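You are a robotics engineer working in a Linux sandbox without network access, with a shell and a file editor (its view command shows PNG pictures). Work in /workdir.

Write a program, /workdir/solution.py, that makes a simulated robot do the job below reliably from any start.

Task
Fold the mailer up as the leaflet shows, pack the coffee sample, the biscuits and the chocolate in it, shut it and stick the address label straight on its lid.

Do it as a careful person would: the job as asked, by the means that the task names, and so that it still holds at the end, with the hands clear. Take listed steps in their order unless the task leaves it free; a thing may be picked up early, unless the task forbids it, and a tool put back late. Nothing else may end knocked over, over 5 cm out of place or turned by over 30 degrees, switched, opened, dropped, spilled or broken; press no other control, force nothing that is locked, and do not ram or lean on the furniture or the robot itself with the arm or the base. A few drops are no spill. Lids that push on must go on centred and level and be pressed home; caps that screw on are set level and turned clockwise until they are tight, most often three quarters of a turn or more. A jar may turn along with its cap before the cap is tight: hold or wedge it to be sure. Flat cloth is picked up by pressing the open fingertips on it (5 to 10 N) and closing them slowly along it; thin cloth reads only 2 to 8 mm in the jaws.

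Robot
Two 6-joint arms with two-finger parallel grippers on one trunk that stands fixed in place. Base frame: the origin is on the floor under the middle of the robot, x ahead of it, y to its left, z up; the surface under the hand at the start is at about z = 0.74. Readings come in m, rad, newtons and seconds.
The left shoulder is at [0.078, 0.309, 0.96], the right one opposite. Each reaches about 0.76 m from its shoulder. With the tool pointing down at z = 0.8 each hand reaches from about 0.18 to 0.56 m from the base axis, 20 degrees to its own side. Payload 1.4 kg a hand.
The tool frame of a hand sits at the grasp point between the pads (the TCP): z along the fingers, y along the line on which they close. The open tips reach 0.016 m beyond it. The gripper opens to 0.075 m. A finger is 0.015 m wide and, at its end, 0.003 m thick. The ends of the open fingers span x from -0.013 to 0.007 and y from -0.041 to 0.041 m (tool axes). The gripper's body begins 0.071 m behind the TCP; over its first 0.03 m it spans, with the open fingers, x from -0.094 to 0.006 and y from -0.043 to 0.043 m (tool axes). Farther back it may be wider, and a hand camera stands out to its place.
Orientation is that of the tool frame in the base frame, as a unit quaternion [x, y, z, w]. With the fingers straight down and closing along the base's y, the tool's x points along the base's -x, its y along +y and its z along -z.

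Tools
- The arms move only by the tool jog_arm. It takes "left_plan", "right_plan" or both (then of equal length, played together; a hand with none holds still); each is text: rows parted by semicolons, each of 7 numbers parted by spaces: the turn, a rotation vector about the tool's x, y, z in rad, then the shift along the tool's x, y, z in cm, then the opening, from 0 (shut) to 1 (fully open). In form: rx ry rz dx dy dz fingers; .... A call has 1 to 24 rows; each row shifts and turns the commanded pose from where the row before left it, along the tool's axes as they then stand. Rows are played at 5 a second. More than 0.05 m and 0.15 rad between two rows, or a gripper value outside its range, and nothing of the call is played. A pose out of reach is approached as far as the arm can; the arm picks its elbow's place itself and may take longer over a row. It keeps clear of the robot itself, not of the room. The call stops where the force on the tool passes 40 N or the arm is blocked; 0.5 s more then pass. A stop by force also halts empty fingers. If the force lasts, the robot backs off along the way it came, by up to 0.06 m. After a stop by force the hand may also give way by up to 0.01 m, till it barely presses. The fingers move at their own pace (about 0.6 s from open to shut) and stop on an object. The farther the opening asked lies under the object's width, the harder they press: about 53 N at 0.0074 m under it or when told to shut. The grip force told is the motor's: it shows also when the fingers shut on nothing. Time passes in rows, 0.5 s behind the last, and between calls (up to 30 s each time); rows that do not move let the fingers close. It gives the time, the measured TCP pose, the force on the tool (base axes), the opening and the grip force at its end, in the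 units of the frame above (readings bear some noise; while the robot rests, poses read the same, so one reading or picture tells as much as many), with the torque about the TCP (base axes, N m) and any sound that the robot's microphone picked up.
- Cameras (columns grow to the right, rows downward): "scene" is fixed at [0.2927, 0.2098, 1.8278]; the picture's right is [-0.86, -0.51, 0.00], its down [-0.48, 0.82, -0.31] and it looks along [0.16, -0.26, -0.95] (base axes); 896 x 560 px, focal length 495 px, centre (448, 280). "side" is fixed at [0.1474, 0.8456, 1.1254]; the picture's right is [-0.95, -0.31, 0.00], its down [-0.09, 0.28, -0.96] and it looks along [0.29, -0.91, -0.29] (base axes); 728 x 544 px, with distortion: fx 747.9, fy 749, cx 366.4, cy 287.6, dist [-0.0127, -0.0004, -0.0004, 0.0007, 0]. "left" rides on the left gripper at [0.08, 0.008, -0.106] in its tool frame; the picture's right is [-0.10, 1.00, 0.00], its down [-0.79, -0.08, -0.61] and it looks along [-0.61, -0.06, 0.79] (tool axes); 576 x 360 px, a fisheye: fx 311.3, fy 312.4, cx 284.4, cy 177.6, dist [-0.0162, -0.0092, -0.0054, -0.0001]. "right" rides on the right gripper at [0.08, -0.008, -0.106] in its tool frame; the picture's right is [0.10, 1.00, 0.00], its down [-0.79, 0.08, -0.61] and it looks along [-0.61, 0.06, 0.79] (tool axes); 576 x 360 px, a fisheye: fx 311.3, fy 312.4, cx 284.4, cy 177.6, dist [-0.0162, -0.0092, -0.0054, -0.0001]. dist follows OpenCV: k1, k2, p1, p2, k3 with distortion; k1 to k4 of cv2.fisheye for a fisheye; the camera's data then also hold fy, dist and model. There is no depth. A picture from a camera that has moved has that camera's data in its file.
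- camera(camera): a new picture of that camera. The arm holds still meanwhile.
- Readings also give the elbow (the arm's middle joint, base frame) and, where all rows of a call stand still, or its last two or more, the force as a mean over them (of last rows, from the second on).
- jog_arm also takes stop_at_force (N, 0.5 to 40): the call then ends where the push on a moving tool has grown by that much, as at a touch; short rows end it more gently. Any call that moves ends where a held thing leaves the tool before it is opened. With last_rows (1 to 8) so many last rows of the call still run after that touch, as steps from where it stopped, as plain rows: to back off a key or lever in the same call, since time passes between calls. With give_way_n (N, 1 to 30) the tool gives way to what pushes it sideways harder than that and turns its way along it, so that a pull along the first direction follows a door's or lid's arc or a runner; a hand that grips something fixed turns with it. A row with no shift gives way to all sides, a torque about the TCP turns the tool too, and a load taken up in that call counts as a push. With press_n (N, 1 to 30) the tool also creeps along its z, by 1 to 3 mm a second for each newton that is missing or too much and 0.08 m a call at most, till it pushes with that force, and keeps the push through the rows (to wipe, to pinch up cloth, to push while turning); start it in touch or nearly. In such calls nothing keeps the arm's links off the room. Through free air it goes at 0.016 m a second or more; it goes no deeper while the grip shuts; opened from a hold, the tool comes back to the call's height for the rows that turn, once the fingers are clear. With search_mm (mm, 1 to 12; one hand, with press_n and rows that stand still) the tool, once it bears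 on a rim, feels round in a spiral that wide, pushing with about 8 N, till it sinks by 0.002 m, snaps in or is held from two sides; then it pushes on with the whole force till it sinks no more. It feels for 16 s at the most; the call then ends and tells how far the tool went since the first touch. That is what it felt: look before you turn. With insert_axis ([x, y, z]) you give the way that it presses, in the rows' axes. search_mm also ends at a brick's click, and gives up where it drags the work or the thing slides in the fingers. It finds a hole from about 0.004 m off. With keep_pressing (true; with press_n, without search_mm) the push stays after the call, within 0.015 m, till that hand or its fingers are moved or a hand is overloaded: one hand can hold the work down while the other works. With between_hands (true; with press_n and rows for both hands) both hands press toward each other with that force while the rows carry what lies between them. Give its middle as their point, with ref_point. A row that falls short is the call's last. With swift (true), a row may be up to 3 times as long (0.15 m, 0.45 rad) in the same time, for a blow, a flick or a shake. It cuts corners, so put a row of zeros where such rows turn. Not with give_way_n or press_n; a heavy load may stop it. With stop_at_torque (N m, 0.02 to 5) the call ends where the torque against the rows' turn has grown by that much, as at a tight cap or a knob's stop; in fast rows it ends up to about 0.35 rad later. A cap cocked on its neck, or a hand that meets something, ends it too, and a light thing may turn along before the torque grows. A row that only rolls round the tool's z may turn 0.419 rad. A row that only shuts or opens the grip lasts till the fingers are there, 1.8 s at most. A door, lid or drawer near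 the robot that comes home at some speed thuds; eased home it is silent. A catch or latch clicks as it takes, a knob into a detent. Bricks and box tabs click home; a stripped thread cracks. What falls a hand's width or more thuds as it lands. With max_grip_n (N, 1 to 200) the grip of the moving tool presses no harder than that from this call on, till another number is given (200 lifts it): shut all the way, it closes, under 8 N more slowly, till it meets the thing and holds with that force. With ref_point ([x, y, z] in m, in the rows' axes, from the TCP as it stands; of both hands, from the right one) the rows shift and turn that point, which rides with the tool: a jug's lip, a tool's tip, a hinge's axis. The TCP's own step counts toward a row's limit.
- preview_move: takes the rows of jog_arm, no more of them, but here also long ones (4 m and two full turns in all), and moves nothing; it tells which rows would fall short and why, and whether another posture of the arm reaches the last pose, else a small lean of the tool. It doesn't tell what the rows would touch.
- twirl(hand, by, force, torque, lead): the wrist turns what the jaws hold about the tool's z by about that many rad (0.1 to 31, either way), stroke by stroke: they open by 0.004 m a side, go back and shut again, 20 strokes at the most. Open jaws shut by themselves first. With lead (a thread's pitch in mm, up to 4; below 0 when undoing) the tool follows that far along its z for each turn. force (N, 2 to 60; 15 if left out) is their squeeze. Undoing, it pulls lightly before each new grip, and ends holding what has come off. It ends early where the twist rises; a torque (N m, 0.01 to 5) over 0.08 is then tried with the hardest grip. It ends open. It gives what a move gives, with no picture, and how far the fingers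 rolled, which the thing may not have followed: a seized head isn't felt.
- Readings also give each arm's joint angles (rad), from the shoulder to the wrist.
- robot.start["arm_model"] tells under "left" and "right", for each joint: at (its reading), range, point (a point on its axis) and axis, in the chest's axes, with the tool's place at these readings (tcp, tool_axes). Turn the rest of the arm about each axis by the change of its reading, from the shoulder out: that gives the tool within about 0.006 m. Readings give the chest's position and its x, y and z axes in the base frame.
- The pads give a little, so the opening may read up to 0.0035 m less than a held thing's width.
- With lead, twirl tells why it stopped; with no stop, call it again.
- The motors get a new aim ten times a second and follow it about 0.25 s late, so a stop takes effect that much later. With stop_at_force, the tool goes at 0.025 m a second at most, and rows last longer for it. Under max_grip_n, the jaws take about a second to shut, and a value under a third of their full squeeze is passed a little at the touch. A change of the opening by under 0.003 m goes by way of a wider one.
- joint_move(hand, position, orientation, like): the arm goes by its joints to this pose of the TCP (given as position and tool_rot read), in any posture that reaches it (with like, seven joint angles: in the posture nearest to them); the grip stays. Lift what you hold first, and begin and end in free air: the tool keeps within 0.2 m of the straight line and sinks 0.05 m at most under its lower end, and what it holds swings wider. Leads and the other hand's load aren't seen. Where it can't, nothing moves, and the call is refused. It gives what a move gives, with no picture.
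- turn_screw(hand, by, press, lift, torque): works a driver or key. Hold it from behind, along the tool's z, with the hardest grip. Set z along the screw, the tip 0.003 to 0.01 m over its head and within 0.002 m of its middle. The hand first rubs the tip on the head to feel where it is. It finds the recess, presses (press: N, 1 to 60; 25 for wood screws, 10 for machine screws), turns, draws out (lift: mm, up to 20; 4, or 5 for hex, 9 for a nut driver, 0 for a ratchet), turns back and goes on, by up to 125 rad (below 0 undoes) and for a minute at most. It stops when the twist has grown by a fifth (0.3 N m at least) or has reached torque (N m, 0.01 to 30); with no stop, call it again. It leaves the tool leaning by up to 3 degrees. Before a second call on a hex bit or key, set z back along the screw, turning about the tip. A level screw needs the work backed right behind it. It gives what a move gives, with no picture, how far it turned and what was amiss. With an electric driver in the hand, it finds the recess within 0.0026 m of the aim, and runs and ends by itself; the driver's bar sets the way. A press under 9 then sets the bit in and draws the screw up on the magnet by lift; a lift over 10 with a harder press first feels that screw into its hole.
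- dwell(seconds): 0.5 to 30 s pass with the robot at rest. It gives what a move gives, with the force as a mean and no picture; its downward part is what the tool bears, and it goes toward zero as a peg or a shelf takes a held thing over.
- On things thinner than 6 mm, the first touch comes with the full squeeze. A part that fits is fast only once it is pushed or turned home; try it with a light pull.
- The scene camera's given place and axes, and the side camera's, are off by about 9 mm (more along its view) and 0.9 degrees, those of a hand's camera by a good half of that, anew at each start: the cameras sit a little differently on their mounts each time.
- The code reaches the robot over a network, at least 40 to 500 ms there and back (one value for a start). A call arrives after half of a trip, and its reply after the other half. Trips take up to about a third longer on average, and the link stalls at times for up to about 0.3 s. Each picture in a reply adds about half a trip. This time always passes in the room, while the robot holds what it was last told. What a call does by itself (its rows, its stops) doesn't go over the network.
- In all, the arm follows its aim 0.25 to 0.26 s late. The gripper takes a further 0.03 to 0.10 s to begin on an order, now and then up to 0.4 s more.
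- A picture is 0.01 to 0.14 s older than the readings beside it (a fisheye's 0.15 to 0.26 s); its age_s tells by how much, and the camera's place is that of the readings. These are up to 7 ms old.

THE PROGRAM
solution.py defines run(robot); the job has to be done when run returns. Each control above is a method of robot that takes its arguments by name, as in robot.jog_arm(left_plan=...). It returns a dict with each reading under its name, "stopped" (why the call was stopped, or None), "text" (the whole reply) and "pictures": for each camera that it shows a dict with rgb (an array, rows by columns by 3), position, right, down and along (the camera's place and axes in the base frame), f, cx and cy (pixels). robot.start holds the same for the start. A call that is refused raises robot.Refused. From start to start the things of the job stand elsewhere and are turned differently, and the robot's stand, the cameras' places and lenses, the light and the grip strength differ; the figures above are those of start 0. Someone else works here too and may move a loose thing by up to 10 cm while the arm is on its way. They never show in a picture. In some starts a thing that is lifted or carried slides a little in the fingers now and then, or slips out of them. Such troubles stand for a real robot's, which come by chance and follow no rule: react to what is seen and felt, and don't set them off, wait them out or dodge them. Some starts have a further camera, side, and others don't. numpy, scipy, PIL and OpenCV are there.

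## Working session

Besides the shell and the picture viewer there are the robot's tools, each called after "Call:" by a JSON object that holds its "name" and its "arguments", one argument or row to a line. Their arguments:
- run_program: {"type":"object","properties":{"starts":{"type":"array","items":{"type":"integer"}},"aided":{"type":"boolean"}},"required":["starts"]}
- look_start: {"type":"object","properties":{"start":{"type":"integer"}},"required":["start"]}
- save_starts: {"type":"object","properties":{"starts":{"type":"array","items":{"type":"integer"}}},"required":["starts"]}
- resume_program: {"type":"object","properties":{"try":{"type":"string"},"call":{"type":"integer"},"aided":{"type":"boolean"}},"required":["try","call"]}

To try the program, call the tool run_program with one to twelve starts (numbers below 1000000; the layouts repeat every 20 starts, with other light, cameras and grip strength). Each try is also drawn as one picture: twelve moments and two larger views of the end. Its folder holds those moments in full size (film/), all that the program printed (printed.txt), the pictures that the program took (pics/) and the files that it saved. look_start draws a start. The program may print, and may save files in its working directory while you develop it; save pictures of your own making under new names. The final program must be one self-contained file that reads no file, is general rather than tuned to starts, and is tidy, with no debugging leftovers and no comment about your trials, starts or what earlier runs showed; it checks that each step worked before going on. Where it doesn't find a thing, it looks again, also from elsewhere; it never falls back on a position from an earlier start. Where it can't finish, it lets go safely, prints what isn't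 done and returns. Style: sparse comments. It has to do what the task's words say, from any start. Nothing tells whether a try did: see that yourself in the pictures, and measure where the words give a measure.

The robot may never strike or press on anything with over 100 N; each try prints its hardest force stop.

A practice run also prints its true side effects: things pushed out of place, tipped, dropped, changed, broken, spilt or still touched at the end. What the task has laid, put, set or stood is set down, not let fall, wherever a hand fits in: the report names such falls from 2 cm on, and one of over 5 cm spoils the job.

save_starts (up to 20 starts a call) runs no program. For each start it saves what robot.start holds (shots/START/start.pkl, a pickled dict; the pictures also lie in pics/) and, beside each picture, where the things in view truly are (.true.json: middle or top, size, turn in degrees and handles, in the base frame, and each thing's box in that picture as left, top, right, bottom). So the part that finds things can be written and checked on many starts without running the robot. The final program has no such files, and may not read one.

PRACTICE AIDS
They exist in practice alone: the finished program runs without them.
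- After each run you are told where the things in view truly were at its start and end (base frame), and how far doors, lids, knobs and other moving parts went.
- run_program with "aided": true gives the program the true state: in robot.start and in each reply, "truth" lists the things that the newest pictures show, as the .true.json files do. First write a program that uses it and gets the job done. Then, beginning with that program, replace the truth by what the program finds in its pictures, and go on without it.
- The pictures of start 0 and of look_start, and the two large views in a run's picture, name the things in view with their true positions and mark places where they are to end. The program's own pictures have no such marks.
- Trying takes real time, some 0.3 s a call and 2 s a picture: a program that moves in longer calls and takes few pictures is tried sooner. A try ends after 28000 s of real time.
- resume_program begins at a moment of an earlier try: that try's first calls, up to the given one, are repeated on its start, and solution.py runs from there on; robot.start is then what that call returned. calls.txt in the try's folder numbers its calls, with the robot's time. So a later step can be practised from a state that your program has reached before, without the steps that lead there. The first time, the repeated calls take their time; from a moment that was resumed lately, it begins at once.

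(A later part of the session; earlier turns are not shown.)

```bash
cd /workdir; cat src/rig.py src/space.py
```

```text
class Failed(Exception):
    pass


TIP = vec(0, 0, 0.016)
OPEN = 0.075
FRICTION = np.radians([0.3, 0.72, 0.58, 0.46, 0.4, 0.47])
STIFFNESS = vec(75, 75, 75, 12, 12, 10)
FLEX = np.radians([0, 0.06, 0.04, 0.45, 0.5, 0])
# Calibration of an arm: joint offsets, shift and tilt of its base, shift and turn of its camera, wrist flex.
CAL_SIGMA = np.r_[[0.012, 0.02, 0.02, 0.04, 0.04, 0.06], [0.01] * 3, [0.008] * 3, [0.004] * 3, [0.007] * 3, [0.003] * 2]


def tool(web, lean=0.0, toward=None):
    """Fingers down with their webs at one heading, then leant to point toward another (degrees)."""
    toward = web if toward is None else toward
    return rot(rz(toward)[:, 1], -lean) @ rz(web) @ DOWN


def at_tip(p, R, tip=TIP):
    return pose(np.asarray(p, float) - R @ tip, R)


@dataclass
class Step:
    """A true pose of the tool, the force to exert there, the opening, and the speed of the way to it."""
    pose: np.ndarray
    push: tuple = (0, 0, 0)
    width: float = None
    speed: float = None


class Arm:
    def __init__(self, name, start):
        self.name, self.side = name, SIDES[name]
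        self.chain = Chain(start["arm_model"][name], np.array(start["chest position"]))
        self.cal = np.zeros(len(CAL_SIGMA))
        self.take(start)
        self.grip = min(1.0, self.width / OPEN)
        self.rebase()

    def take(self, reply):
        self.read = pose(reply[self.name + "_position"], Rot.from_quat(reply[self.name + "_tool_rot"]).as_matrix())
        self.q = self.chain.ik(self.read)[0]
        self.width = reply[self.name + "_grip_width"]
        self.force = np.array(reply[self.name + "_force"])

    def rebase(self):
        self.sent, self.aim, self.lead, self.push = self.read.copy(), self.read.copy(), np.zeros(6), np.zeros(3)

    def error(self, q, cal=None):
        """The motion that takes the tool from where it is read to where it is."""
        cal = self.cal if cal is None else cal
        T, pts, axes = self.chain.frames(q)
        masses = np.array([(pts[1] + pts[2]) / 2, (pts[2] + pts[3]) / 2, pts[3], apply(T, (-0.04, 0, -0.11))])
        lever = masses[None] - pts[:, None]
        torque = 9.81 * (lever[..., 0] * axes[:, None, 1] - lever[..., 1] * axes[:, None, 0])
        load = (torque * vec(1.4, 1.0, 0.5, 1.0) * (np.arange(6)[:, None] <= vec(1, 2, 3, 5))).sum(1)
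        flex = FLEX + np.r_[0, 0, 0, cal[18:20], 0]
        base = pose(pts[0]) @ twist(cal[6:12]) @ pose(-pts[0])
        return base @ self.chain.fk(q + cal[:6] + flex * load) @ inv(T)

    def true(self, read):
        return self.error(self.chain.ik(read)[0]) @ read

    def as_read(self, goal):
        read = goal
        for _ in range(4):
            read = inv(self.error(self.chain.ik(read)[0])) @ goal
        return read

    @property
    def pose(self):
        return self.true(self.read)

    @property
    def goal(self):
        return self.true(self.aim)

    @property
    def tip(self):
        return apply(self.pose, TIP)

    def room(self, goal):
        return self.chain.ik(self.as_read(goal))[1]

    def row(self, aim, lead, grip):
        """One row toward a pose as read, with the joints led on by their friction and by the push."""
        q = self.chain.ik(aim)[0]
        T, points, axes = self.chain.frames(q)
        load = np.cross(axes, apply(T, TIP) - points) @ self.push / STIFFNESS
        sent = self.chain.fk(q + lead + load) @ inv(T) @ aim
        step = inv(self.sent) @ sent
        self.sent, self.aim, self.lead, self.grip = sent, aim, lead, grip
        return " ".join("%.5f" % x for x in [*rotvec(step[:3, :3]), *step[:3, 3] * 100, grip])


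class Rig:
    def __init__(self, robot):
        self.robot = robot
        self.arms = {name: Arm(name, robot.start) for name in HANDS}
        self.left, self.right = self.arms["left"], self.arms["right"]
        self.scene_cal = np.zeros(6)
        self.heard = ""

    def other(self, arm):
        return self.left if arm is self.right else self.right

    def play(self, rows, **options):
        for k in range(0, len(next(iter(rows.values()))), 24):
            reply = self.robot.jog_arm(**{a.name + "_plan": ";".join(r[k:k + 24]) for a, r in rows.items()}, **options)
            self.heard += reply["text"]
            for arm in self.arms.values():
                arm.take(reply)
            if reply["stopped"]:
                for arm in self.arms.values():
                    arm.rebase()
                return reply["stopped"]

    def move(self, paths, speed=0.16, spin=24.0, settle=False, **options):
        """Takes the arms together through their lists of steps or true poses."""
        paths = {a: [s if isinstance(s, Step) else Step(s) for s in (p if isinstance(p, list) else [p])] for a, p in paths.items()}
        marks = {a: [(a.aim, a.push, a.grip)] for a in paths}
        for k in range(max(map(len, paths.values()))):
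            legs, n = {}, 1
            for a, path in paths.items():
                step, (aim, push, grip) = path[min(k, len(path) - 1)], marks[a][-1]
                goal = a.as_read(step.pose)
                legs[a] = aim, goal, push, np.array(step.push, float), grip if step.width is None else step.width / OPEN
                shift, turn = gap(aim, goal)
                n = max(n, 5 * shift / (step.speed or speed), 5 * np.degrees(turn) / spin, np.abs(step.push - push).max() / 4)
            n = int(np.ceil(n - 0.1))
            for a, (aim, goal, push, force, grip) in legs.items():
                marks[a] += [(blend(aim, goal, s), push + s * (force - push), grip) for s in np.arange(1, n + 1) / n]
        joints = {a: a.chain.ik(np.array([m[0] for m in marks[a]])) for a in paths}
        for a, (_, room) in joints.items():
            if room[1:].min() < min(0.01, room[0] - 0.005):
                raise Failed(f"the {a.name} arm cannot reach {np.round(marks[a][-1][0][:3, 3], 3)}")
        rows = {a: [] for a in paths}
        for a, (q, _) in joints.items():
            for (aim, a.push, grip), change in zip(marks[a][1:], np.diff(q, axis=0)):
                rows[a].append(a.row(aim, np.clip(a.lead + 6 * change, -FRICTION, FRICTION), grip))
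        stopped = self.play(rows, **options)
        if settle and not stopped:
            self.settle(*paths)
        return stopped

    def settle(self, *arms, within=0.0008):
        """Takes up what friction has left between the aim and the reading."""
        for _ in range(4):
            rows = {}
            for a in arms:
                shift, turn = gap(a.aim, a.read)
                if shift > within or turn > 0.008:
                    miss = a.chain.ik(a.aim)[0] - a.q
                    pulling = miss * (a.lead + miss) > 0.5 * FRICTION * np.abs(miss)
                    lead = np.where(pulling, a.lead + miss, 0.8 * FRICTION * np.sign(miss))
                    lead = np.clip(np.where(np.abs(miss) > 0.0012, lead, a.lead), -3 * FRICTION, 3 * FRICTION)
                    rows[a] = [a.row(a.aim, lead, a.grip)]
            if not rows:
                return
            self.play(rows)

    def set_width(self, arm, width, **options):
        return self.play({arm: [arm.row(arm.aim, arm.lead, width / OPEN)]}, **options)

    def look(self, arm=None):
        """A picture from a hand or the scene camera, placed where the camera truly is."""
        name = arm.name if arm else "scene"
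        view = View(self.robot.camera(camera=name)["pictures"][name])
        view.told, view.arm = view.T, arm
        if arm:
            view.q, view.tool, view.width = arm.q, arm.read, arm.width
        view.T = self.placed(view)
        return view

    def placed(self, view, cal=None):
        if view.arm is None:
            return view.told @ twist(self.scene_cal if cal is None else cal)
        cal = view.arm.cal if cal is None else cal
        return view.arm.error(view.q, cal) @ view.told @ twist(cal[12:18])


LIMB_RADII = vec(50, 42, 40, 38, 36, 38, 36, 36, 30, 42, 42) / 1000
REACH = vec(0.45, 0.45, 0.35, 0.27, 0.2, 0.1)
FINGER = np.array([(5, 14, 1.8), (-3, 14, 1.8), (4.5, 6, 2.7), (-9, 6, 2.5), (3.5, -3, 3.6), (-16, -2, 3), (-6, -4, 3.4),
                   (2.5, -12, 4.6), (-23, -10, 3.6), (-10, -15, 4.6), (1.5, -22, 5.8), (-31, -18, 4.2), (-15, -27, 6),
                   (0, -34, 7.2), (-39, -27, 5), (-25, -40, 7.5), (-1.5, -47, 8.7), (-48, -35, 5.5), (-58, -43, 6),
                   (-3, -61, 10), (-23, -60, 10), (-44, -57, 10), (-70, -52, 7), (-85, -60, 9)]) / 1000
BODY = np.array([(x, y, -84, 13) for x in (-14, -44, -74) for y in (-31, 0, 31)]
                + [(-44, 0, -110, 30), (-44, 0, -138, 30), (-80, 0, -105, 14), (0, 0, -123, 7), (16, 0, -123, 7),
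                   (32, 0, -123, 7), (48, 0, -123, 7), (64, 0, -123, 7), (87, 0, -116, 19)]) / 1000


def hand_balls(width, side):
    """The hand as balls (x, y, z, radius) in its tool frame; those nearest the fingertips come first."""
    fingers = [(x, s * (width / 2 + r), z, r) for x, z, r in FINGER for s in (1, -1)]
    body = BODY.copy()
    body[-1, 1] = side * 0.008
    return np.r_[fingers, body]


def arm_balls(arm, tools, width):
    """Joint angles, their margin, and the balls of hand and arm, for tool poses as they are read."""
    q, margin, limb = arm.chain.solve(tools)
    hand = hand_balls(width, arm.side)
    centres = np.einsum("...ij,kj->...ki", tools[..., :3, :3], hand[:, :3]) + tools[..., None, :3, 3]
    return q, margin, np.concatenate([centres, limb], -2), np.r_[hand[:, 3], LIMB_RADII]


def rectangle(a, b):
    return np.array([(-a, -b), (a, -b), (a, b), (-a, b)]) / 2


def block(name, frame, outline, half, margin):
    """A convex prism about the plane z = 0 of a frame: its side planes, its middle plane, half its height."""
    edge = np.roll(outline, -1, 0) - outline
    out = np.c_[edge[:, 1], -edge[:, 0]] / np.linalg.norm(edge, axis=1, keepdims=True)
    sides = np.c_[out, 0 * out[:, 0], -dot(out, outline)]
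    planes = np.r_[np.resize(sides, (8, 4)), [(0, 0, 1, 0)]] @ inv(frame)
    return name, planes, half, margin


def card_blocks(frame, angles, margin=0.005):
    return [block(name, frame @ T, PANELS[name][3], HALF, margin) for name, T in zip(NAMES, fold(angles))]


TABLE_BLOCK = block("table", pose((0.5, 0, TABLE - 0.1)), rectangle(2, 3), 0.1, 0.008)
BEAM_BLOCK = block("beam", pose((0, 0, 0.66)), rectangle(0.32, 3), 0.2, 0.012)


def block_gaps(blocks, points):
    planes, half = np.array([b[1] for b in blocks], np.float32), np.array([b[2] for b in blocks], np.float32)
    flat = points.reshape(-1, 3).astype(np.float32)
    d = (planes[..., :3].reshape(-1, 3) @ flat.T).reshape(len(blocks), 9, -1) + planes[..., 3:]
    side, up = d[:, :8].max(1), np.abs(d[:, 8]) - half[:, None]
    gaps = np.hypot(np.maximum(side, 0), np.maximum(up, 0)) + np.minimum(np.maximum(side, up), 0)
    return gaps.reshape(len(blocks), *points.shape[:-1])


class Clearance:
    """Tells by how much poses of one arm lack room, with the other arm at the given steps."""

    def __init__(self, arm, other, steps):
        self.arm = arm
        read, true, radii = [np.full((1, 3), 9.0)], [np.full((1, 3), 9.0)], [[0]]
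        for step in steps:
            T = other.as_read(step.pose)
            _, _, centres, r = arm_balls(other, T, other.width if step.width is None else step.width)
            read.append(centres), true.append(apply(step.pose @ inv(T), centres)), radii.append(r)
        self.others, self.other_radii = (np.concatenate(read), np.concatenate(true)), np.concatenate(radii)

    def lack(self, reads, error, width, blocks, tip=None):
        """Shortfall in m for each kind of obstacle; things may come close near the touching point, tip."""
        q, room, centres, radii = arm_balls(self.arm, reads, width)
        true = np.einsum("...ij,...kj->...ki", error[..., :3, :3], centres) + error[..., None, :3, 3]
        need = np.array([b[3] for b in blocks])[:, None] + 0 * radii
        if tip is not None:
            hand = hand_balls(width, self.arm.side)
            need[:, :len(hand)] = np.minimum(need[:, :len(hand)], 0.1 * np.linalg.norm(hand[:, :3] - tip, axis=1) - 0.004)
        rows = [*(need[:, None] + radii - block_gaps(blocks, true)).max(-1)]
        rows.append((BEAM_BLOCK[3] + radii - np.minimum(*block_gaps([BEAM_BLOCK], np.array([centres, true]))[0])).max(-1))
        near = 0 * rows[0] - 1
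        for mine, theirs in zip((centres, true), self.others):
            d = cdist(mine.reshape(-1, 3), theirs) - self.other_radii
            near = np.maximum(near, (0.01 + radii - d.min(1).reshape(len(reads), -1)).max(-1))
        return np.array(rows + [near, (0.07 - room) / 5]), q


@dataclass
class Touch:
    """Where a point of the hand is to be, with the hand's preferred turn and how far that may give (degrees)."""
    at: np.ndarray
    turn: np.ndarray
    blocks: list
    tip: np.ndarray
    width: float
    give: tuple
    push: tuple = (0, 0, 0)
    speed: float = None


def fit_path(clearance, touches, supple=15.0):
    """Steps through the touches with the turns of the hand that have room and change least; and what room lacks."""
    arm = clearance.arm
    spans = np.max([t.give for t in touches], 0)
    grid = np.stack(np.meshgrid(*[np.linspace(-1, 1, 9 if s > 20 else 5) if s else [0] for s in spans]), -1).reshape(-1, 3)
    total, trail, last = 0, [], None
    for t in touches:
        tilt = grid * t.give
        R = Rot.from_euler("z", tilt[:, 2:], True).as_matrix() @ t.turn @ Rot.from_euler("xy", tilt[:, :2], True).as_matrix()
        poses = pose(t.at - R @ t.tip, R)
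        error = arm.error(arm.chain.ik(at_tip(t.at, t.turn, t.tip))[0])
        lack, q = clearance.lack(inv(error) @ poses, error, t.width, t.blocks, t.tip)
        cost = (grid ** 2).sum(1) + (np.maximum(lack, 0) / 0.001).sum(0) + ((np.maximum(lack, 0) / 0.002) ** 2).sum(0)
        back = None
        if last is not None:
            change = total[:, None] + cdist(last[0], tilt, "sqeuclidean") / supple ** 2 + 100 * (cdist(last[1], q, "chebyshev") > 1.6)
            back, total = change.argmin(0), change.min(0)
        total, last = total + cost, (tilt, q)
        trail.append((t, poses, lack, back, tilt))
    k, steps, worst = total.argmin(), [], (0, "")
    for t, poses, lack, back, tilt in trail[::-1]:
        steps.insert(0, Step(poses[k], t.push, t.width, t.speed))
        names = [b[0] for b in t.blocks] + ["beam", "other arm", "reach"]
        worst = max(worst, (lack[:, k].max(), names[lack[:, k].argmax()]))
        trace(t, tilt[k], lack[:, k], names)
        k = None if back is None else back[k]
    return steps, worst


def find_way(clearance, goal, width, blocks):
    """True poses along a free way of the arm to a goal, or None."""
    arm, rng = clearance.arm, np.random.default_rng(0)
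    ends = np.array([arm.aim, arm.as_read(goal)])
    qs = arm.chain.ik(ends)[0]
    errors = np.array([arm.error(q) for q in qs])

    def lacking(q):
        reads = arm.chain.fk(q)
        far = cdist(q, qs)
        share = far[:, 0] / (far.sum(1) + 1e-9)
        error = errors[0] + share[:, None, None] * (errors[1] - errors[0])
        return np.max([clearance.lack(reads, error, w, blocks)[0] for w in {width, arm.grip * OPEN}], 0), far

    allowed = np.maximum(lacking(qs)[0], 0) + 0.001

    def free(q):
        lack, far = lacking(q)
        return (lack <= (allowed[:, None] * np.clip(2 - far / 0.15, 0, 1)).max(-1)).all(0)

    def line(a, b):
        return np.linspace(a, b, 2 + int(np.abs((b - a) * REACH).sum() / 0.012))

    if free(line(*qs)).all():
        route = qs
    else:
        route = None
        for count in (120, 500):
            seeds = [blend(*ends, s) for s in rng.choice([0, 0, 0.25, 0.5, 0.75, 1, 1], count)]
            size = rng.random((count, 1)) ** 1.5
            shift = size * (rng.normal(size=(count, 3)) * 0.06 + vec(0, arm.side * 0.04, 0.12))
            turn = Rot.from_rotvec(size * rng.normal(size=(count, 3)) * 0.3).as_matrix()
            nodes = np.array([pose(T[:3, 3] + d, R @ T[:3, :3]) for T, d, R in zip(seeds, shift, turn)])
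            nodes = np.clip(arm.chain.ik(nodes)[0], arm.chain.lo + 0.1, arm.chain.hi - 0.1)
            nodes = np.r_[qs, nodes[free(nodes)]]
            length, checked = cdist(nodes * REACH, nodes * REACH) + 0.02, set()
            for _ in range(4 * count):
                total, before = dijkstra(length, indices=1, return_predecessors=True)
                if total[0] > 50:
                    break
                chain = [0]
                while chain[-1] != 1:
                    chain.append(before[chain[-1]])
                for i, j in zip(chain, chain[1:]):
                    if (i, j) not in checked and not free(line(nodes[i], nodes[j])).all():
                        length[i, j] = length[j, i] = 100
                        break
                    checked.add((i, j))
                else:
                    route = nodes[chain]
                    break
            if route is not None:
                break
        else:
            return None
    legs = [np.linspace(a, b, 2 + int(max(np.abs(b - a).max() / 0.14, np.linalg.norm((b - a) * REACH) / 0.04)))[1:] for a, b in zip(route, route[1:])]
    return [arm.true(T) for T in arm.chain.fk(np.concatenate(legs))[:-1]] + [goal]
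```

```bash
cd /workdir; cat src/calib.py src/fold.py
```

```text
def on_table(x, y, yaw):
    return pose((x, y, TABLE + HALF), rz(yaw))


def heading_of(T):
    return np.degrees(np.arctan2(T[1, 0], T[0, 0]))


def find_blank(view):
    """The flat blank's frame in a picture of the whole table, by matching its outline."""
    step, lo, hi = 0.005, vec(-0.15, -0.75), vec(0.95, 0.7)
    a, b = np.meshgrid(np.arange(lo[0], hi[0], step), np.arange(lo[1], hi[1], step), indexing="ij")
    top = sample(view.clean, view.project(np.stack([a, b, 0 * a + TABLE], -1)))
    wood = np.nanmedian(top[(a > 0.2) & (a < 0.7) & (np.abs(b) < 0.5)])
    card = np.nan_to_num(np.clip((top - wood - 0.12) / 0.08, -1, 1)).astype(np.float32)
    best = (-np.inf, None)
    for yaw in range(-60, 61, 3):
        mask = np.zeros((141, 141), np.uint8)
        for _, _, _, pts in PANELS.values():
            cv2.fillPoly(mask, [np.round((pts @ rz(yaw)[:2, :2].T / step)[:, ::-1] + 70).astype(np.int32)], 1)
        template = 2.0 * mask - cv2.dilate(mask, np.ones((9, 9), np.uint8))
        score = cv2.matchTemplate(card, template.astype(np.float32), cv2.TM_CCORR) / np.abs(template).sum()
        i, j = np.unravel_index(score.argmax(), score.shape)
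        if score[i, j] > best[0]:
            best = (score[i, j], on_table(*(lo + step * vec(i + 70, j + 70)), yaw))
    return best[1] if best[0] > 0.4 else None


def locate_camera(view, frame, loose):
    """The camera's pose in the flat blank's frame and its covariance, or None."""
    best = None
    for turn in (0, -6, 6, -12, 12) if loose else (0,):
        guess = inv(frame) @ view.T
        guess[:3, :3] = rz(turn) @ guess[:3, :3]
        reaches = (36, 30, 24, 16, 10, 6, 4, 3) if loose else (16, 10, 6, 4, 3)
        x, info, agree, seen = fit_outline([view], lambda x: ([guess @ twist(x)], {}), np.zeros(6), [0.02] * 3 + [0.06] * 3, reaches)
        if agree > max(100, 0.8 * seen):
            floor = np.diag([0.0005] * 3 + [0.002] * 3) ** 2
            best = guess @ twist(x), 0.3 * np.linalg.inv(info + np.eye(6)) + floor
            break
    return best


def tip_points(width):
    return np.array([(0.0055, s * (width / 2 + 0.0012), 0.016) for s in (-1, 1)])


def find_tips(view):
    """Pixels of the two open fingertips in a hand's own picture, or None against a dark ground."""
    out = []
    for guess in view.project(apply(view.tool, tip_points(view.width)), view.told):
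        x0, y0 = int(guess[0]) - 30, int(guess[1]) - 34
        roi = view.rgb[y0:y0 + 68, x0:x0 + 60].max(2).astype(np.float32)
        roi = cv2.resize(roi, None, fx=4, fy=4, interpolation=cv2.INTER_CUBIC)
        lo, hi = np.percentile(roi, (3, 55))
        _, label, stats, _ = cv2.connectedComponentsWithStats((roi < (lo + hi) / 2).astype(np.uint8))
        ys, xs = np.nonzero(label == 1 + np.argmax(stats[1:, 4]))
        end = xs[(ys >= ys.min() + 8) & (ys < ys.min() + 20)]
        if hi < 2.2 * lo or ys.min() < 4 or not len(end) or np.ptp(end) > 56:
            return None
        out.append((x0 + (end.mean() + 0.5) / 4 - 0.5, y0 + ys.min() / 4 - 0.5))
    return np.array(out)


def adjust(rig, frame, sights):
    """Fits both arms, the scene camera and the blank's place to all sights of the blank so far."""
    n = len(CAL_SIGMA)
    part = {rig.left: slice(0, n), rig.right: slice(n, 2 * n), None: slice(2 * n, 2 * n + 6)}
    sigma = np.r_[CAL_SIGMA, CAL_SIGMA, 0.006, 0.006, 0.012, [0.01] * 3]
    x = np.r_[rig.left.cal, rig.right.cal, rig.scene_cal, frame[:2, 3], heading_of(frame)]
    whiten = [np.linalg.inv(np.linalg.cholesky(cov)) for _, _, cov in sights]
    tips = {}
    for view, _, _ in sights:
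        if view.arm and view.tips is not None:
            tips.setdefault(view.arm, (view, []))[1].append(view.tips)

    def residuals(x):
        blank, r = on_table(*x[-3:]), [x[:-3] / sigma]
        for (view, seen, _), W in zip(sights, whiten):
            D = inv(blank @ seen) @ rig.placed(view, x[part[view.arm]])
            r.append(W @ np.r_[D[:3, 3], rotvec(D[:3, :3])])
        for arm, (view, found) in tips.items():
            px = view.project(apply(view.tool, tip_points(view.width)), view.told @ twist(x[part[arm]][12:18]))
            r.append((px - np.median(found, 0)).ravel() / 0.7)
        return np.concatenate(r)

    scale = np.r_[sigma, 0.02, 0.02, 2.0]
    for _ in range(3):
        r = residuals(x)
        J = np.array([(residuals(x + d) - r) * 1000 for d in np.diag(scale) / 1000]).T
        x = x - scale * np.linalg.lstsq(J, r, rcond=None)[0]
    rig.left.cal, rig.right.cal, rig.scene_cal = x[part[rig.left]], x[part[rig.right]], x[part[None]]
    return on_table(*x[-3:]), np.sqrt(np.mean(residuals(x)[len(sigma):] ** 2))


def parked(arm):
    return pose((0.27, arm.side * 0.4, 0.99), tool(arm.side * 10))


def calibration_poses(arm, frame):
    """Varied poses from which the hand's camera sees the blank."""
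    centre, base = apply(frame, (0.02, 0, 0)), arm.chain.point[0]
    poses = []
    for ahead, aside, height, lean, swing, roll in (
            (0.0, 0.03, 0.17, 15, 0, 0), (0.03, 0.09, 0.10, 5, 25, -25), (0.02, -0.01, 0.11, 40, -10, 10),
            (-0.01, 0.05, 0.12, 25, 35, 55), (0.05, 0.06, 0.12, 30, -30, -60), (0.0, 0.02, 0.09, 12, 0, 0)):
        p = centre + vec(ahead, arm.side * aside, height)
        p[0] = max(p[0], 0.31)
        heading = np.degrees(np.arctan2(p[1] - base[1], p[0] - base[0])) + arm.side * swing
        for _ in range(12):
            T = pose(p, tool(heading - arm.side * roll, lean, heading))
            if arm.room(T) > 0.15:
                poses.append(T)
                break
            p = p + 0.015 * unit(np.r_[base[:2] - p[:2], 0])
    return poses


def calibrate(rig):
    """Uses the flat blank as a target to learn where the hands and cameras truly are."""
    for _ in range(3):
        rig.move({a: Step(parked(a), width=OPEN) for a in rig.arms.values()})
        view = rig.look()
        frame = find_blank(view)
        sight = None if frame is None else locate_camera(view, frame, False)
        if sight is None:
            continue
        sights = [(view, *sight)]
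        frame, _ = adjust(rig, frame, sights)
        for arm in rig.arms.values():
            for T in calibration_poses(arm, frame):
                rig.move({arm: T})
                view = rig.look(arm)
                view.tips = find_tips(view)
                sight = locate_camera(view, frame, sum(v.arm is arm for v, _, _ in sights) < 3)
                if sight is not None:
                    sights.append((view, *sight))
                    frame, misfit = adjust(rig, frame, sights)
            rig.move({arm: parked(arm)})
        counts = [sum(v.arm is arm for v, _, _ in sights) for arm in rig.arms.values()]
        note("calibration", counts, misfit)
        if min(counts) >= 4 and misfit < 2.0:
            return frame
    raise Failed("the flat mailer could not be found and measured")


def heading(d):
    return np.degrees(np.arctan2(d[1], d[0]))


def pad(turn, width, side):
    """The end of the inner pad of that finger which stands toward the given direction."""
    return vec(0.001, np.sign(turn[:, 1] @ side) * width / 2, 0.016)


class Job:
    def __init__(self, rig, frame, things):
        self.rig, self.frame, self.things = rig, frame, things
        self.angles = dict.fromkeys(NAMES, 0.0)

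    def blocks(self, angles={}, without=(), margin=0.005):
        card = card_blocks(self.frame, {**self.angles, **angles}, margin)
        return [TABLE_BLOCK, *self.things, *(b for b in card if b[0] not in without)]

    def touch(self, at, turn, tip=TIP, width=0.0, give=(0, 0, 0), push=(0, 0, 0), speed=None, angles={}, without=()):
        """A touch given in the mailer's frame."""
        W = self.frame[:3, :3]
        return Touch(apply(self.frame, at), W @ turn, self.blocks(angles, without), vec(*tip), width, give, W @ push, speed)

    def on(self, name, point, angles={}):
        """Where a point of the flat blank (mm) lies once the creases are bent."""
        return apply(fold({**self.angles, **angles})[NAMES.index(name)], vec(*point) / 1000)

    def clearance(self, arm, steps=None):
        other = self.rig.other(arm)
        return Clearance(arm, other, [Step(other.goal)] if steps is None else steps)

    def plan(self, arm, choices, others=None, supple=15.0):
        """The steps of the first choice of touches that has room, else of the one that lacks least."""
        best, clearance = None, self.clearance(arm, others)
        for k, touches in enumerate(choices):
            steps, (lack, what) = fit_path(clearance, touches, supple)
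            if best is None or lack < best[0]:
                best, self.planned = (lack, what, steps, k), touches
            if lack < 0.002:
                break
        note("  plan", arm.name, "lack %.1f" % (best[0] * 1e3), best[1], "choice", best[3])
        if best[0] > 0.007:
            raise Failed(f"the {arm.name} hand has no room ({best[1]})")
        return best[2]

    def go(self, arm, step, settle=True):
        step = step if isinstance(step, Step) else Step(step)
        width = arm.grip * OPEN if step.width is None else step.width
        way = find_way(self.clearance(arm), step.pose, width, self.blocks(margin=0.012))
        if way is None:
            raise Failed(f"the {arm.name} hand has no free way")
        self.rig.move({arm: [Step(T, width=width) for T in way]}, speed=0.22, spin=32, settle=settle)

    def perform(self, arm, steps, speed=0.08):
        self.go(arm, steps[0])
        self.rig.move({arm: steps[1:]}, speed=speed, spin=30)

    def park(self, arm):
        if -arm.push[2] > 10:
            self.let_go(arm)
        if gap(arm.goal, parked(arm))[0] > 0.02:
            self.go(arm, parked(arm), settle=False)

    def hold(self, arm, spots, work, force=20):
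        """Presses the mailer down at one of the spots (u, v, opening), clear of the other hand's planned work."""
        swept = list({b[1].tobytes(): b for t in self.planned for b in t.blocks}.values())

        def touches(u, v, width, web):
            path = [self.touch((u, v, z), tool(web, 10), TIP, width, (0, 40, 80)) for z in (0.03, 0.005)]
            path[1].blocks = swept + self.blocks()
            return path

        outward = heading(self.frame[:3, :3].T @ (self.frame[:3, 3] - arm.chain.point[0]))
        above, down = self.plan(arm, [touches(*spot, outward + turn) for spot in spots for turn in (0, 10)], work, 0.1)
        self.go(arm, above)
        corners = apply(down.pose, [(x, 0, 0.016) for x in (-0.0055, 0.0065)])
        T = pose((TABLE + 2 * HALF - corners[:, 2].min()) * UP) @ down.pose
        self.rig.move({arm: [Step(pose(0.004 * UP) @ T, speed=0.05), Step(T, -3 * UP, speed=0.007), Step(T, -force * UP)]})

    def work(self, arm, choices, spots, force=23):
        """Plans for one hand while the other holds the mailer down, and brings both to their places."""
        other = self.rig.other(arm)
        steps = self.plan(arm, choices, [])
        planned, clearance = self.planned, self.clearance(arm)
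        fixed = [replace(t, at=apply(s.pose, t.tip), turn=s.pose[:3, :3], give=(0, 0, 0)) for t, s in zip(planned, steps)]
        held = -other.push[2] > 10 and fit_path(clearance, fixed)[1][0] < 0.004 and any(
            np.linalg.norm(apply(inv(self.frame), other.tip)[:2] - s[:2]) < 0.012 for s in spots)
        if not held:
            self.park(other)
        self.go(arm, steps[0])
        if not held:
            self.planned = planned
            self.hold(other, spots, steps, force)
        return steps[1:]

    def let_go(self, arm, rise=0.025):
        T = arm.goal
        self.rig.move({arm: [Step(T), Step(pose(T[:3, 3] + rise * UP, T[:3, :3]))]}, speed=0.08)

    def pinch_ear(self, arm, side, to=None):
        """Takes a standing back ear between the fingers, so that it could turn the back wall to an angle."""
        name, now = f"{side} back ear", self.angles["back"]
        point = (90, SIDES[side] * 119, 0)
        turns = [] if to is None else list(np.linspace(now, to, 7)[1:])

        def touches(lean):
            turn, at = tool(0, lean), self.on(name, point)
            path = [self.touch(at - d * turn[:, 2], turn, width=0.04) for d in (0.04, 0.0)]
            return path + [self.touch(self.on(name, point, {"back": a}), tool(0, lean + a - now), push=-7 * UP,
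                                      angles={"back": a}, without=(name,)) for a in turns]

        steps = self.plan(arm, map(touches, (10, 20, 0, 30) if to is None else min(52 - to + now, 10) + vec(0, 4, -5, 8)))
        self.perform(arm, steps[:2])
        self.rig.settle(arm, within=0.0015)
        self.rig.set_width(arm, 0)
        note("  pinched", arm.width)
        return steps[2:]

    def swing_back_wall(self, arm, to):
        hinge = self.frame @ pose((0.059, 0, 0))
        grasp, now = inv(hinge) @ arm.goal, self.angles["back"]
        path = [Step(hinge @ pose(0 * UP, rot((0, -1, 0), a - now)) @ grasp, -4 * UP) for a in np.linspace(now, to, 5)[1:]]
        self.rig.move({arm: path}, speed=0.06, spin=25)
        self.angles["back"] = to

    def carry(self, arm, goal):
        """Slides the mailer over the table by what the hand holds."""
        grasp = inv(self.frame) @ arm.goal
        self.rig.move({arm: [blend(self.frame, goal, s) @ grasp for s in (0.25, 0.5, 0.75, 1)]}, speed=0.07, spin=20, settle=True)
        self.frame = goal

    def release(self, arm, width=0.035, back=0.045):
        self.rig.set_width(arm, width)
        self.rig.move({arm: arm.goal @ pose((0, 0, -back))}, speed=0.1)

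    def lift_edge(self, arm, name, hinge, out, radius, to, spots, lift=3.0, flat=True):
        """Raises a panel by pressing a corner of one pad against its free edge and following its arc."""
        hinge, out = vec(*hinge), vec(*out)
        axis, edge = np.cross(out, UP), hinge + radius * out
        lean, force, width = (8, 4 + lift, 0.045) if flat else (18, lift, 0.045)

        def touches(web, tilt):
            turn = tool(web, lean, heading(-out)) @ rot((0, 1, 0), tilt)
            turn = rz(4 * np.sign(tilt * turn[:, 0] @ np.cross(out, UP))) @ turn
            kw = dict(turn=turn, tip=pad(turn, width, out) - vec(0.0055 * np.sign(tilt), 0, 0), width=width)
            path = [self.touch(edge + 0.007 * out + z * UP, speed=0.04, **kw) for z in (0.025, 0.005)]
            kw.update(without=(name,))
            for gap, down, inward, speed in ((6, 5, 0, 0.006), (6, 2, 0, 0.01), (-3, 2, 3, 0.006), (-3, 9, 3, 0.01),
                                             (-1, 5, force + 1, 0.003), (0, 0, force, 0.001))[:6 if flat else 3]:
                path.append(self.touch(edge + gap / 1000 * out, push=-down * UP - inward * out, speed=speed, **kw))
            for a in np.linspace(0, to, 6)[1:]:
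                R = rot(axis, a)
                push = R @ (min(a / 20, 1) * lift * UP - force * out)
                path.append(self.touch(hinge + radius * R @ out, push=push, speed=0.015 if flat else 0.04, angles={name: a}, **kw))
            return path + [self.touch(hinge + radius * R @ out + 0.02 * out, angles={name: 0.5 * to}, **kw)]

        steps = self.work(arm, (touches(web, tilt) for tilt in (-4, -14, 6, -24, 16) for web in self.webs(arm, out)), spots)
        self.rig.move({arm: steps}, speed=0.08)
        self.angles[name] = 0.5 * to - 4

    def webs(self, arm, out):
        """The two headings of the webs for closing along a direction, the easier first."""
        natural = heading(self.frame[:3, :3].T @ (self.frame[:3, 3] - arm.chain.point[0]))
        return sorted(heading(out) + vec(90, -90), key=lambda web: abs(wrap(web - natural)))

    def fold_over(self, arm, name, hinge, out, radius, edge, spots, carried=(), seconds=0.5, moment=0.15, lean=40):
        """Gets under a raised panel, lays it right over and presses the crease."""
        hinge, out = vec(*hinge), vec(*out)
        axis, start = np.cross(out, UP), self.angles[name]

        def touches(web):
            def along(a, push=0, shown=None):
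                R, turn = rot(axis, a), tool(web, np.interp(a, (35, 135), (lean, 12)), heading(-out))
                at = hinge + R @ (radius * out - 0.004 * UP)
                return self.touch(at, turn, push=R @ UP * push, angles={name: shown or a}, give=(15, 20, 30), without=(name, *carried))

            turn = tool(web, lean, heading(-out))
            path = [self.touch(hinge + r * out + z * UP, turn, give=(15, 20, 30), without=(name,) * (r < edge))
                    for r, z in ((edge + 0.012, 0.03), (edge + 0.01, 0.005), (radius + 0.006, 0.005))]
            path += [along(a, moment / radius) for a in (max(start, 20), 45, 65, 85, 110, 135, 155, 170)]
            path.append(replace(along(172), push=vec(0, 0, -8 - moment / radius)))
            return path + [along(a, 0, max(a, 95)) for a in (150, 120, 90, 70)]

        steps = self.work(arm, map(touches, self.webs(arm, out)), spots)
        self.rig.move({arm: steps[:-4]}, speed=0.07, spin=30)
        self.rig.robot.dwell(seconds=seconds)
        self.rig.move({arm: steps[-4:]}, speed=0.1, spin=30)
        self.angles[name] = 95.0
```

```bash
cd /workdir; cat devh.py src/x2.py b.sh d.sh fake.py mont.py
```

```text
def main(robot):
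    job=resume(robot,'033_start17','back'); rig=job.rig
    L,R=rig.left,rig.right
    A=[(u,v,0.07) for u,v in ((-0.015,0.02),(-0.015,0.03),(-0.015,0.045))]
    stepwise(job,['front'])
    job.lift_edge(R,'front',(-0.059,-0.07,0),(-1,0,0),0.07,30,A,lift=5)
#!/bin/bash
# build a development solution.py from the modules and an experiment
cd /workdir; cat $(cat src/MODULES) src/devh.py src/$1.py > solution.py; python3 -m py_compile solution.py
#!/bin/bash
cd /workdir; n=$(ls runs | tail -1 | cut -c1-3); for d in runs/${n}_*; do echo "== $d"; grep -v "plan .* lack [01]\.[0-9]" $d/dbg.txt | tail -n ${1:-60} | cut -c1-${2:-220}; done
# kinematic stand-in for the robot, to check plans offline:  python3 fake.py [start]
import sys, pickle, os, numpy as np, types
from scipy.spatial.transform import Rotation as Rot
os.chdir('/workdir/tmp')
sol = types.ModuleType('sol'); sys.modules['sol'] = sol
exec(compile(open('/workdir/solution.py').read(), 'solution.py', 'exec'), sol.__dict__)
class Fake:
    Refused = RuntimeError
    def __init__(s, start):
        s.start = pickle.load(open(f'/workdir/shots/{start}/start.pkl', 'rb')); s.t = 0; s.log = []
        s.T = {h: sol.pose(s.start[h + '_position'], Rot.from_quat(s.start[h + '_tool_rot']).as_matrix()) for h in sol.HANDS}
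        s.w = {h: .075 for h in sol.HANDS}
    def reply(s):
        r = dict(stopped=None, text='')
        for h in sol.HANDS:
            T = s.rig.arms[h].aim
            r.update({h + '_position': T[:3, 3], h + '_tool_rot': Rot.from_matrix(T[:3, :3]).as_quat(), h + '_grip_width': max(s.rig.arms[h].grip * .075, 0), h + '_force': np.zeros(3)})
        return r
    def jog_arm(s, **kw):
        for h in sol.HANDS:
            if h + '_plan' in kw:
                rows = np.array([r.split() for r in kw[h + '_plan'].split(';')], float)
                if np.linalg.norm(rows[:, :3], axis=1).max() > .15 or np.linalg.norm(rows[:, 3:6], axis=1).max() > 5: print('ROW TOO LONG', h, np.linalg.norm(rows[:, :3], axis=1).max(), np.linalg.norm(rows[:, 3:6], axis=1).max())
        s.t += len(rows) / 5 + .6
        return s.reply()
    def dwell(s, seconds): s.t += seconds; return s.reply()
fake = Fake(int(sys.argv[1]) if len(sys.argv) > 1 else 17)
sol.FAKE = True
sol.note = lambda *a: print(*[("%.3f" % x if isinstance(x, float) else x) for x in a])
sol.tr = lambda *a, **k: None
sol.save = lambda *a, **k: None
_load = sol.load
def load(robot, run, name):
    rig, S = _load(robot, run, name); fake.rig = rig; return rig, S
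sol.load = load
_init = sol.Rig.__init__
def init(self, robot): _init(self, robot); fake.rig = self
sol.Rig.__init__ = init
sol.fake = fake
import time; t0 = time.time()
try: sol.main(fake)
finally: print('robot time %.0f s, cpu %.0f s' % (fake.t, time.time() - t0))
import sys,glob
from PIL import Image, ImageDraw
def mont(files,cols,w,out,crop=None):
    ims=[Image.open(f).convert('RGB') for f in files]
    if crop: ims=[i.crop(crop) for i in ims]
    h=int(w*ims[0].size[1]/ims[0].size[0])
    M=Image.new('RGB',(cols*w,-(-len(ims)//cols)*h))
    for k,(i,f) in enumerate(zip(ims,files)):
        i=i.resize((w,h),Image.LANCZOS); ImageDraw.Draw(i).text((3,3),f.split('/')[-1][:-4],fill=(255,255,0)); M.paste(i,((k%cols)*w,(k//cols)*h))
    M.save(out)
if __name__=='__main__':
    # mont.py run cols width pattern...
    d=sorted(glob.glob('runs/*'))[-1] if sys.argv[1]=='-' else glob.glob('runs/%03d_*'%int(sys.argv[1]))[0]
    crop=None; fs=[]
    for p in sys.argv[4:]:
        if p.startswith('crop='): crop=tuple(map(int,p[5:].split(',')))
        else: fs+=sorted(glob.glob(d+'/pics/'+p+'.png'))
    mont(fs,int(sys.argv[2]),int(sys.argv[3]),'tmp/m.png',crop); print(d,len(fs))cat: devh.py: No such file or directory
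```

```bash
cd /workdir; cat src/devh.py; cat src/x0.py src/x1.py; ls runs | tail -8; ls start0/pics runs/035_start17 runs/035_start17/pics | head -60
```

```text
import pickle, glob, os, sys, time, traceback
np.set_printoptions(suppress=True, linewidth=220, precision=3)
_dbg = open("dbg.txt", "w")
def note(*a):
    print(f"[{Link.n}]", *[("%.3f" % x if isinstance(x, float) else x) for x in a], file=_dbg, flush=True)
class Link:
    n = 0; truth = {}; last = None
    def __init__(s, robot): s.r = robot; s.start = robot.start; s.Refused = robot.Refused
    def __getattr__(s, name):
        def call(**kw):
            r = getattr(s.r, name)(**kw); Link.n += 1
            t = r.get("truth")
            if t: Link.truth = {x["name"]: x for x in t}
            if name != "camera": Link.last = r
            if r.get("stopped"): note("STOPPED", r["stopped"][:400])
            for l in r["text"].split("\n"):
                if l.split(":")[0] not in KNOWN and name != "camera" and not l.startswith(("left", "right", "chest", "stopped")): note("TEXT", l[:200])
            return r
        return call
KNOWN = {"time_s", "", "stops so far"}
def short(n): return "".join(w[0].upper() if w in ("left", "right") else w[:5] for w in n.split()[1:] if w != "wall")
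def tr(rig, label="", cams=("scene",), only=None):
    A = {}; m = None
    for c in cams:
        r = rig.robot.camera(camera=c)
        for n, t in Link.truth.items():
            if "now" in t: A[short(n)] = t["now"]
            if n == "mailer": m = t
    note(label, m and (m["centre"], m["yaw"] + 90, m["tilt"]), " ".join(f"{k}={v:.0f}" for k, v in sorted(A.items()) if abs(v) >= 0.7))
def st(arm, F, label=""):
    note(label, arm.name[0], "tip", (apply(inv(F), arm.tip) * 1e3).round(1), "miss", (inv(F)[:3, :3] @ (arm.tip - apply(arm.goal, TIP)) * 1e3).round(1), "F", (inv(F)[:3, :3] @ arm.force).round(1), "w %.1f" % (arm.width * 1e3))
def save(name, rig, **state):
    link, rig.robot = rig.robot, None
    pickle.dump((Link.n, rig, state), open(f"ck_{name}.pkl", "wb"), protocol=4); rig.robot = link; note("CHECKPOINT", name)
def load(robot, run, name):
    Link.n, rig, state = pickle.load(open(f"/workdir/runs/{run}/ck_{name}.pkl", "rb")); rig.robot = robot
    for a in rig.arms.values(): a.__dict__.setdefault('push', np.zeros(3))
    return rig, state
def run(robot):
    import types
    mod = types.ModuleType("sol"); sys.modules["sol"] = mod
    for k, v in list(globals().items()):
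        if isinstance(v, type) and v.__module__ == __name__: v.__module__ = "sol"; setattr(mod, k, v)
    try: main(Link(robot))
    except Exception: note(traceback.format_exc()); print("CRASH")
def preview(rig, paths):
    kw = {}
    for a, Ts in paths.items():
        cur, rows = a.sent, []
        for T in Ts:
            T = a.as_read(T); s = inv(cur) @ T; cur = T
            rows.append(" ".join("%.5f" % x for x in [*rotvec(s[:3, :3]), *s[:3, 3] * 100, a.grip]))
        kw[a.name + "_plan"] = ";".join(rows)
    return rig.robot.r.preview_move(**kw)
VERBOSE = FAKE = False
def trace(t, tilt, lack, names):
    if VERBOSE:
        note("     key", t.at, "tilt", tilt, {n: round(float(l) * 1e3, 1) for n, l in zip(names, lack) if l > 0.0005})
def things17():
    return [block("board", pose((0.499, 0.298, 0.753), rz(-6)), rectangle(0.29, 0.16), 0.013, 0.012),
            block("feeder", pose((0.462, -0.367, 0.779), rz(-11)), rectangle(0.15, 0.12), 0.039, 0.018),
            block("leaflet", pose((0.75, -0.11, 0.87), rz(-6) @ rot((0, 1, 0), -62)), rectangle(0.3, 0.44), 0.004, 0.02)]
def true_frame():
    m = Link.truth["mailer"]; return on_table(*m["centre"][:2], m["yaw"] + 90)
def keep(name, job):
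    save(name, job.rig, F=job.frame, A=job.angles)
def resume(robot, run, name):
    rig, S = load(robot, run, name)
    job = Job(rig, S["F"], things17()); job.angles.update(S.get("A", {}))
    return job

PART = {"front wall": "front", "back wall": "back", "lid": "lid", "tuck flap": "tuck"}
for _s in SIDES: PART.update({f"{_s} outer wall": f"{_s} outer", f"{_s} wall top": f"{_s} top", f"{_s} inner wall": f"{_s} inner", f"{_s} lid wing": f"{_s} wing", f"{_s} front ear": f"{_s} front ear", f"{_s} back ear": f"{_s} back ear"})
OFF17 = pose((-0.014, 0.001, 0))
def sync(job, label="", arm=None, **fake):
    if FAKE:
        job.angles.update({k.replace("_", " "): v for k, v in fake.items()}); return
    A = {}
    for c in ("scene",) + ((arm.name,) if arm else ()) + (("side",) if SIDE else ()):
        job.rig.robot.camera(camera=c)
        for n, t in Link.truth.items():
            if "now" in t: A[PART.get(n[7:], n)] = t["now"]
            if n == "mailer": m = t; job.frame = OFF17 @ true_frame()
    job.angles.update({k: v for k, v in A.items() if k in NAMES})
    note(label, m["centre"], m["yaw"] + 90, m["tilt"], " ".join(f"{''.join(w[0].upper() if w in SIDES else w[:5] for w in k.split())}={v:.0f}" for k, v in sorted(A.items()) if abs(v) >= 1.5))
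SIDE = True
def stepwise(job, name, cams=()):
    """From now on, moves of more than 4 steps are made step by step, with readings."""
    rig = job.rig; move = type(rig).move
    def slow(paths, **kw):
        (arm, steps), = list(paths.items())[:1]
        if FAKE or not isinstance(steps, list) or len(steps) < 5 or not any(isinstance(s, Step) and np.any(s.push) for s in steps): return move(rig, paths, **kw)
        for k, s in enumerate(steps):
            if move(rig, {arm: s}, **kw): return "stopped"
            A = {}
            for c in (*cams, arm.name):
                rig.robot.camera(camera=c); A.update({PART.get(n[7:], n): t["now"] for n, t in Link.truth.items() if "now" in t})
            m = Link.truth.get("mailer", {})
            st(arm, job.frame, f"{k} {[A.get(n) for n in name]} {m.get('centre')} {m.get('yaw')} t{m.get('tilt')}")
    rig.move = slow
def tool(az,tilt=0,roll=0): return rz(az)@rot((0,1,0),-tilt)@DOWN@rz(roll)
def run(robot):
    b=Bot(robot)
    m=[t for t in robot.start['truth'] if t['name']=='mailer'][0] if any(t['name']=='mailer' for t in robot.start['truth']) else None
    print(m)
    c=vec(*m['centre'])
    b.go({'left':pose((0.3,0.45,1.0),DOWN),'right':pose((0.3,-0.45,1.0),DOWN)})
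    b.pic('scene')
    rng=np.random.default_rng(1)
    for h,sg in (('left',1),('right',-1)):
        n=0
        while n<22:
            p=c+vec(rng.uniform(-.06,.15),rng.uniform(-.15,.15),rng.uniform(.09,.17))
            az=np.degrees(np.arctan2(p[1]-sg*.3,p[0]-.06))
            T=pose(p,tool(az+rng.uniform(-40,40),rng.uniform(0,45),rng.uniform(-70,70)))
            if min(b.ch[h].ik(blend(b.cmd[h],T,s))[1] for s in np.linspace(0.1,1,10))<0.08: continue
            cam=apply(T,(0.08,0,-0.106)); d=T[:3,:3]@vec(-0.4,0,0.92); hit=cam+d*(0.743-cam[2])/d[2]
            if np.linalg.norm(hit-c-vec(.05,0,0))>0.12 or cam[0]<0.22 or cam[2]<0.88: continue
            b.go({h:T},grip={h:n%2}); b.pic(h); n+=1
        b.go({h:[pose((0.3,sg*0.15,0.92),DOWN),pose((0.3,sg*0.45,1.0),DOWN)]})
    b.save()
    print('\n'*3)
def main(robot):
    job=resume(robot,'007_start17','cal'); rig=job.rig
    L,R=rig.left,rig.right
    off=None
    if not FAKE:
        tr(rig,'start'); off=job.frame@inv(true_frame())
    job.drag(L,pose((0.345,-0.03,TABLE+HALF)))
    if not FAKE:
        tr(rig,'dragged',('scene','left')); job.frame=off@true_frame(); note(job.frame[:3,3])
    for s,arm,other in ((-1,R,L),(1,L,R)):
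        name=arm.name+' back ear'
        job.hold(other,0.092,-s*0.04,30)
        job.lift_edge(arm,[name],(0.09,s*0.09,0),(0,s,0),0.054,70)
        tr(rig,'lifted',('scene',arm.name))
        job.fold_over(arm,name,(0.09,s*0.09,0),(0,s,0),0.04)
        tr(rig,'folded',('scene',arm.name))
        job.let_go(other)
        job.park(other); job.park(arm)
    keep('ears',job)
028_start17
029_start17
030_start17
031_start17
032_start17
033_start17
034_start17
035_start17
runs/035_start17:
calls.txt
dbg.txt
film
film.png
pics
printed.txt
solution.py

runs/035_start17/pics:
208_right.json
208_right.png
210_right.json
210_right.png
212_right.json
212_right.png
214_right.json
214_right.png
216_right.json
216_right.png
219_right.json
219_right.png
221_right.json
221_right.png
223_right.json
223_right.png

start0/pics:
000_left.json
000_left.png
000_right.json
000_right.png
000_scene.json
000_scene.png
000_side.json
000_side.png
```

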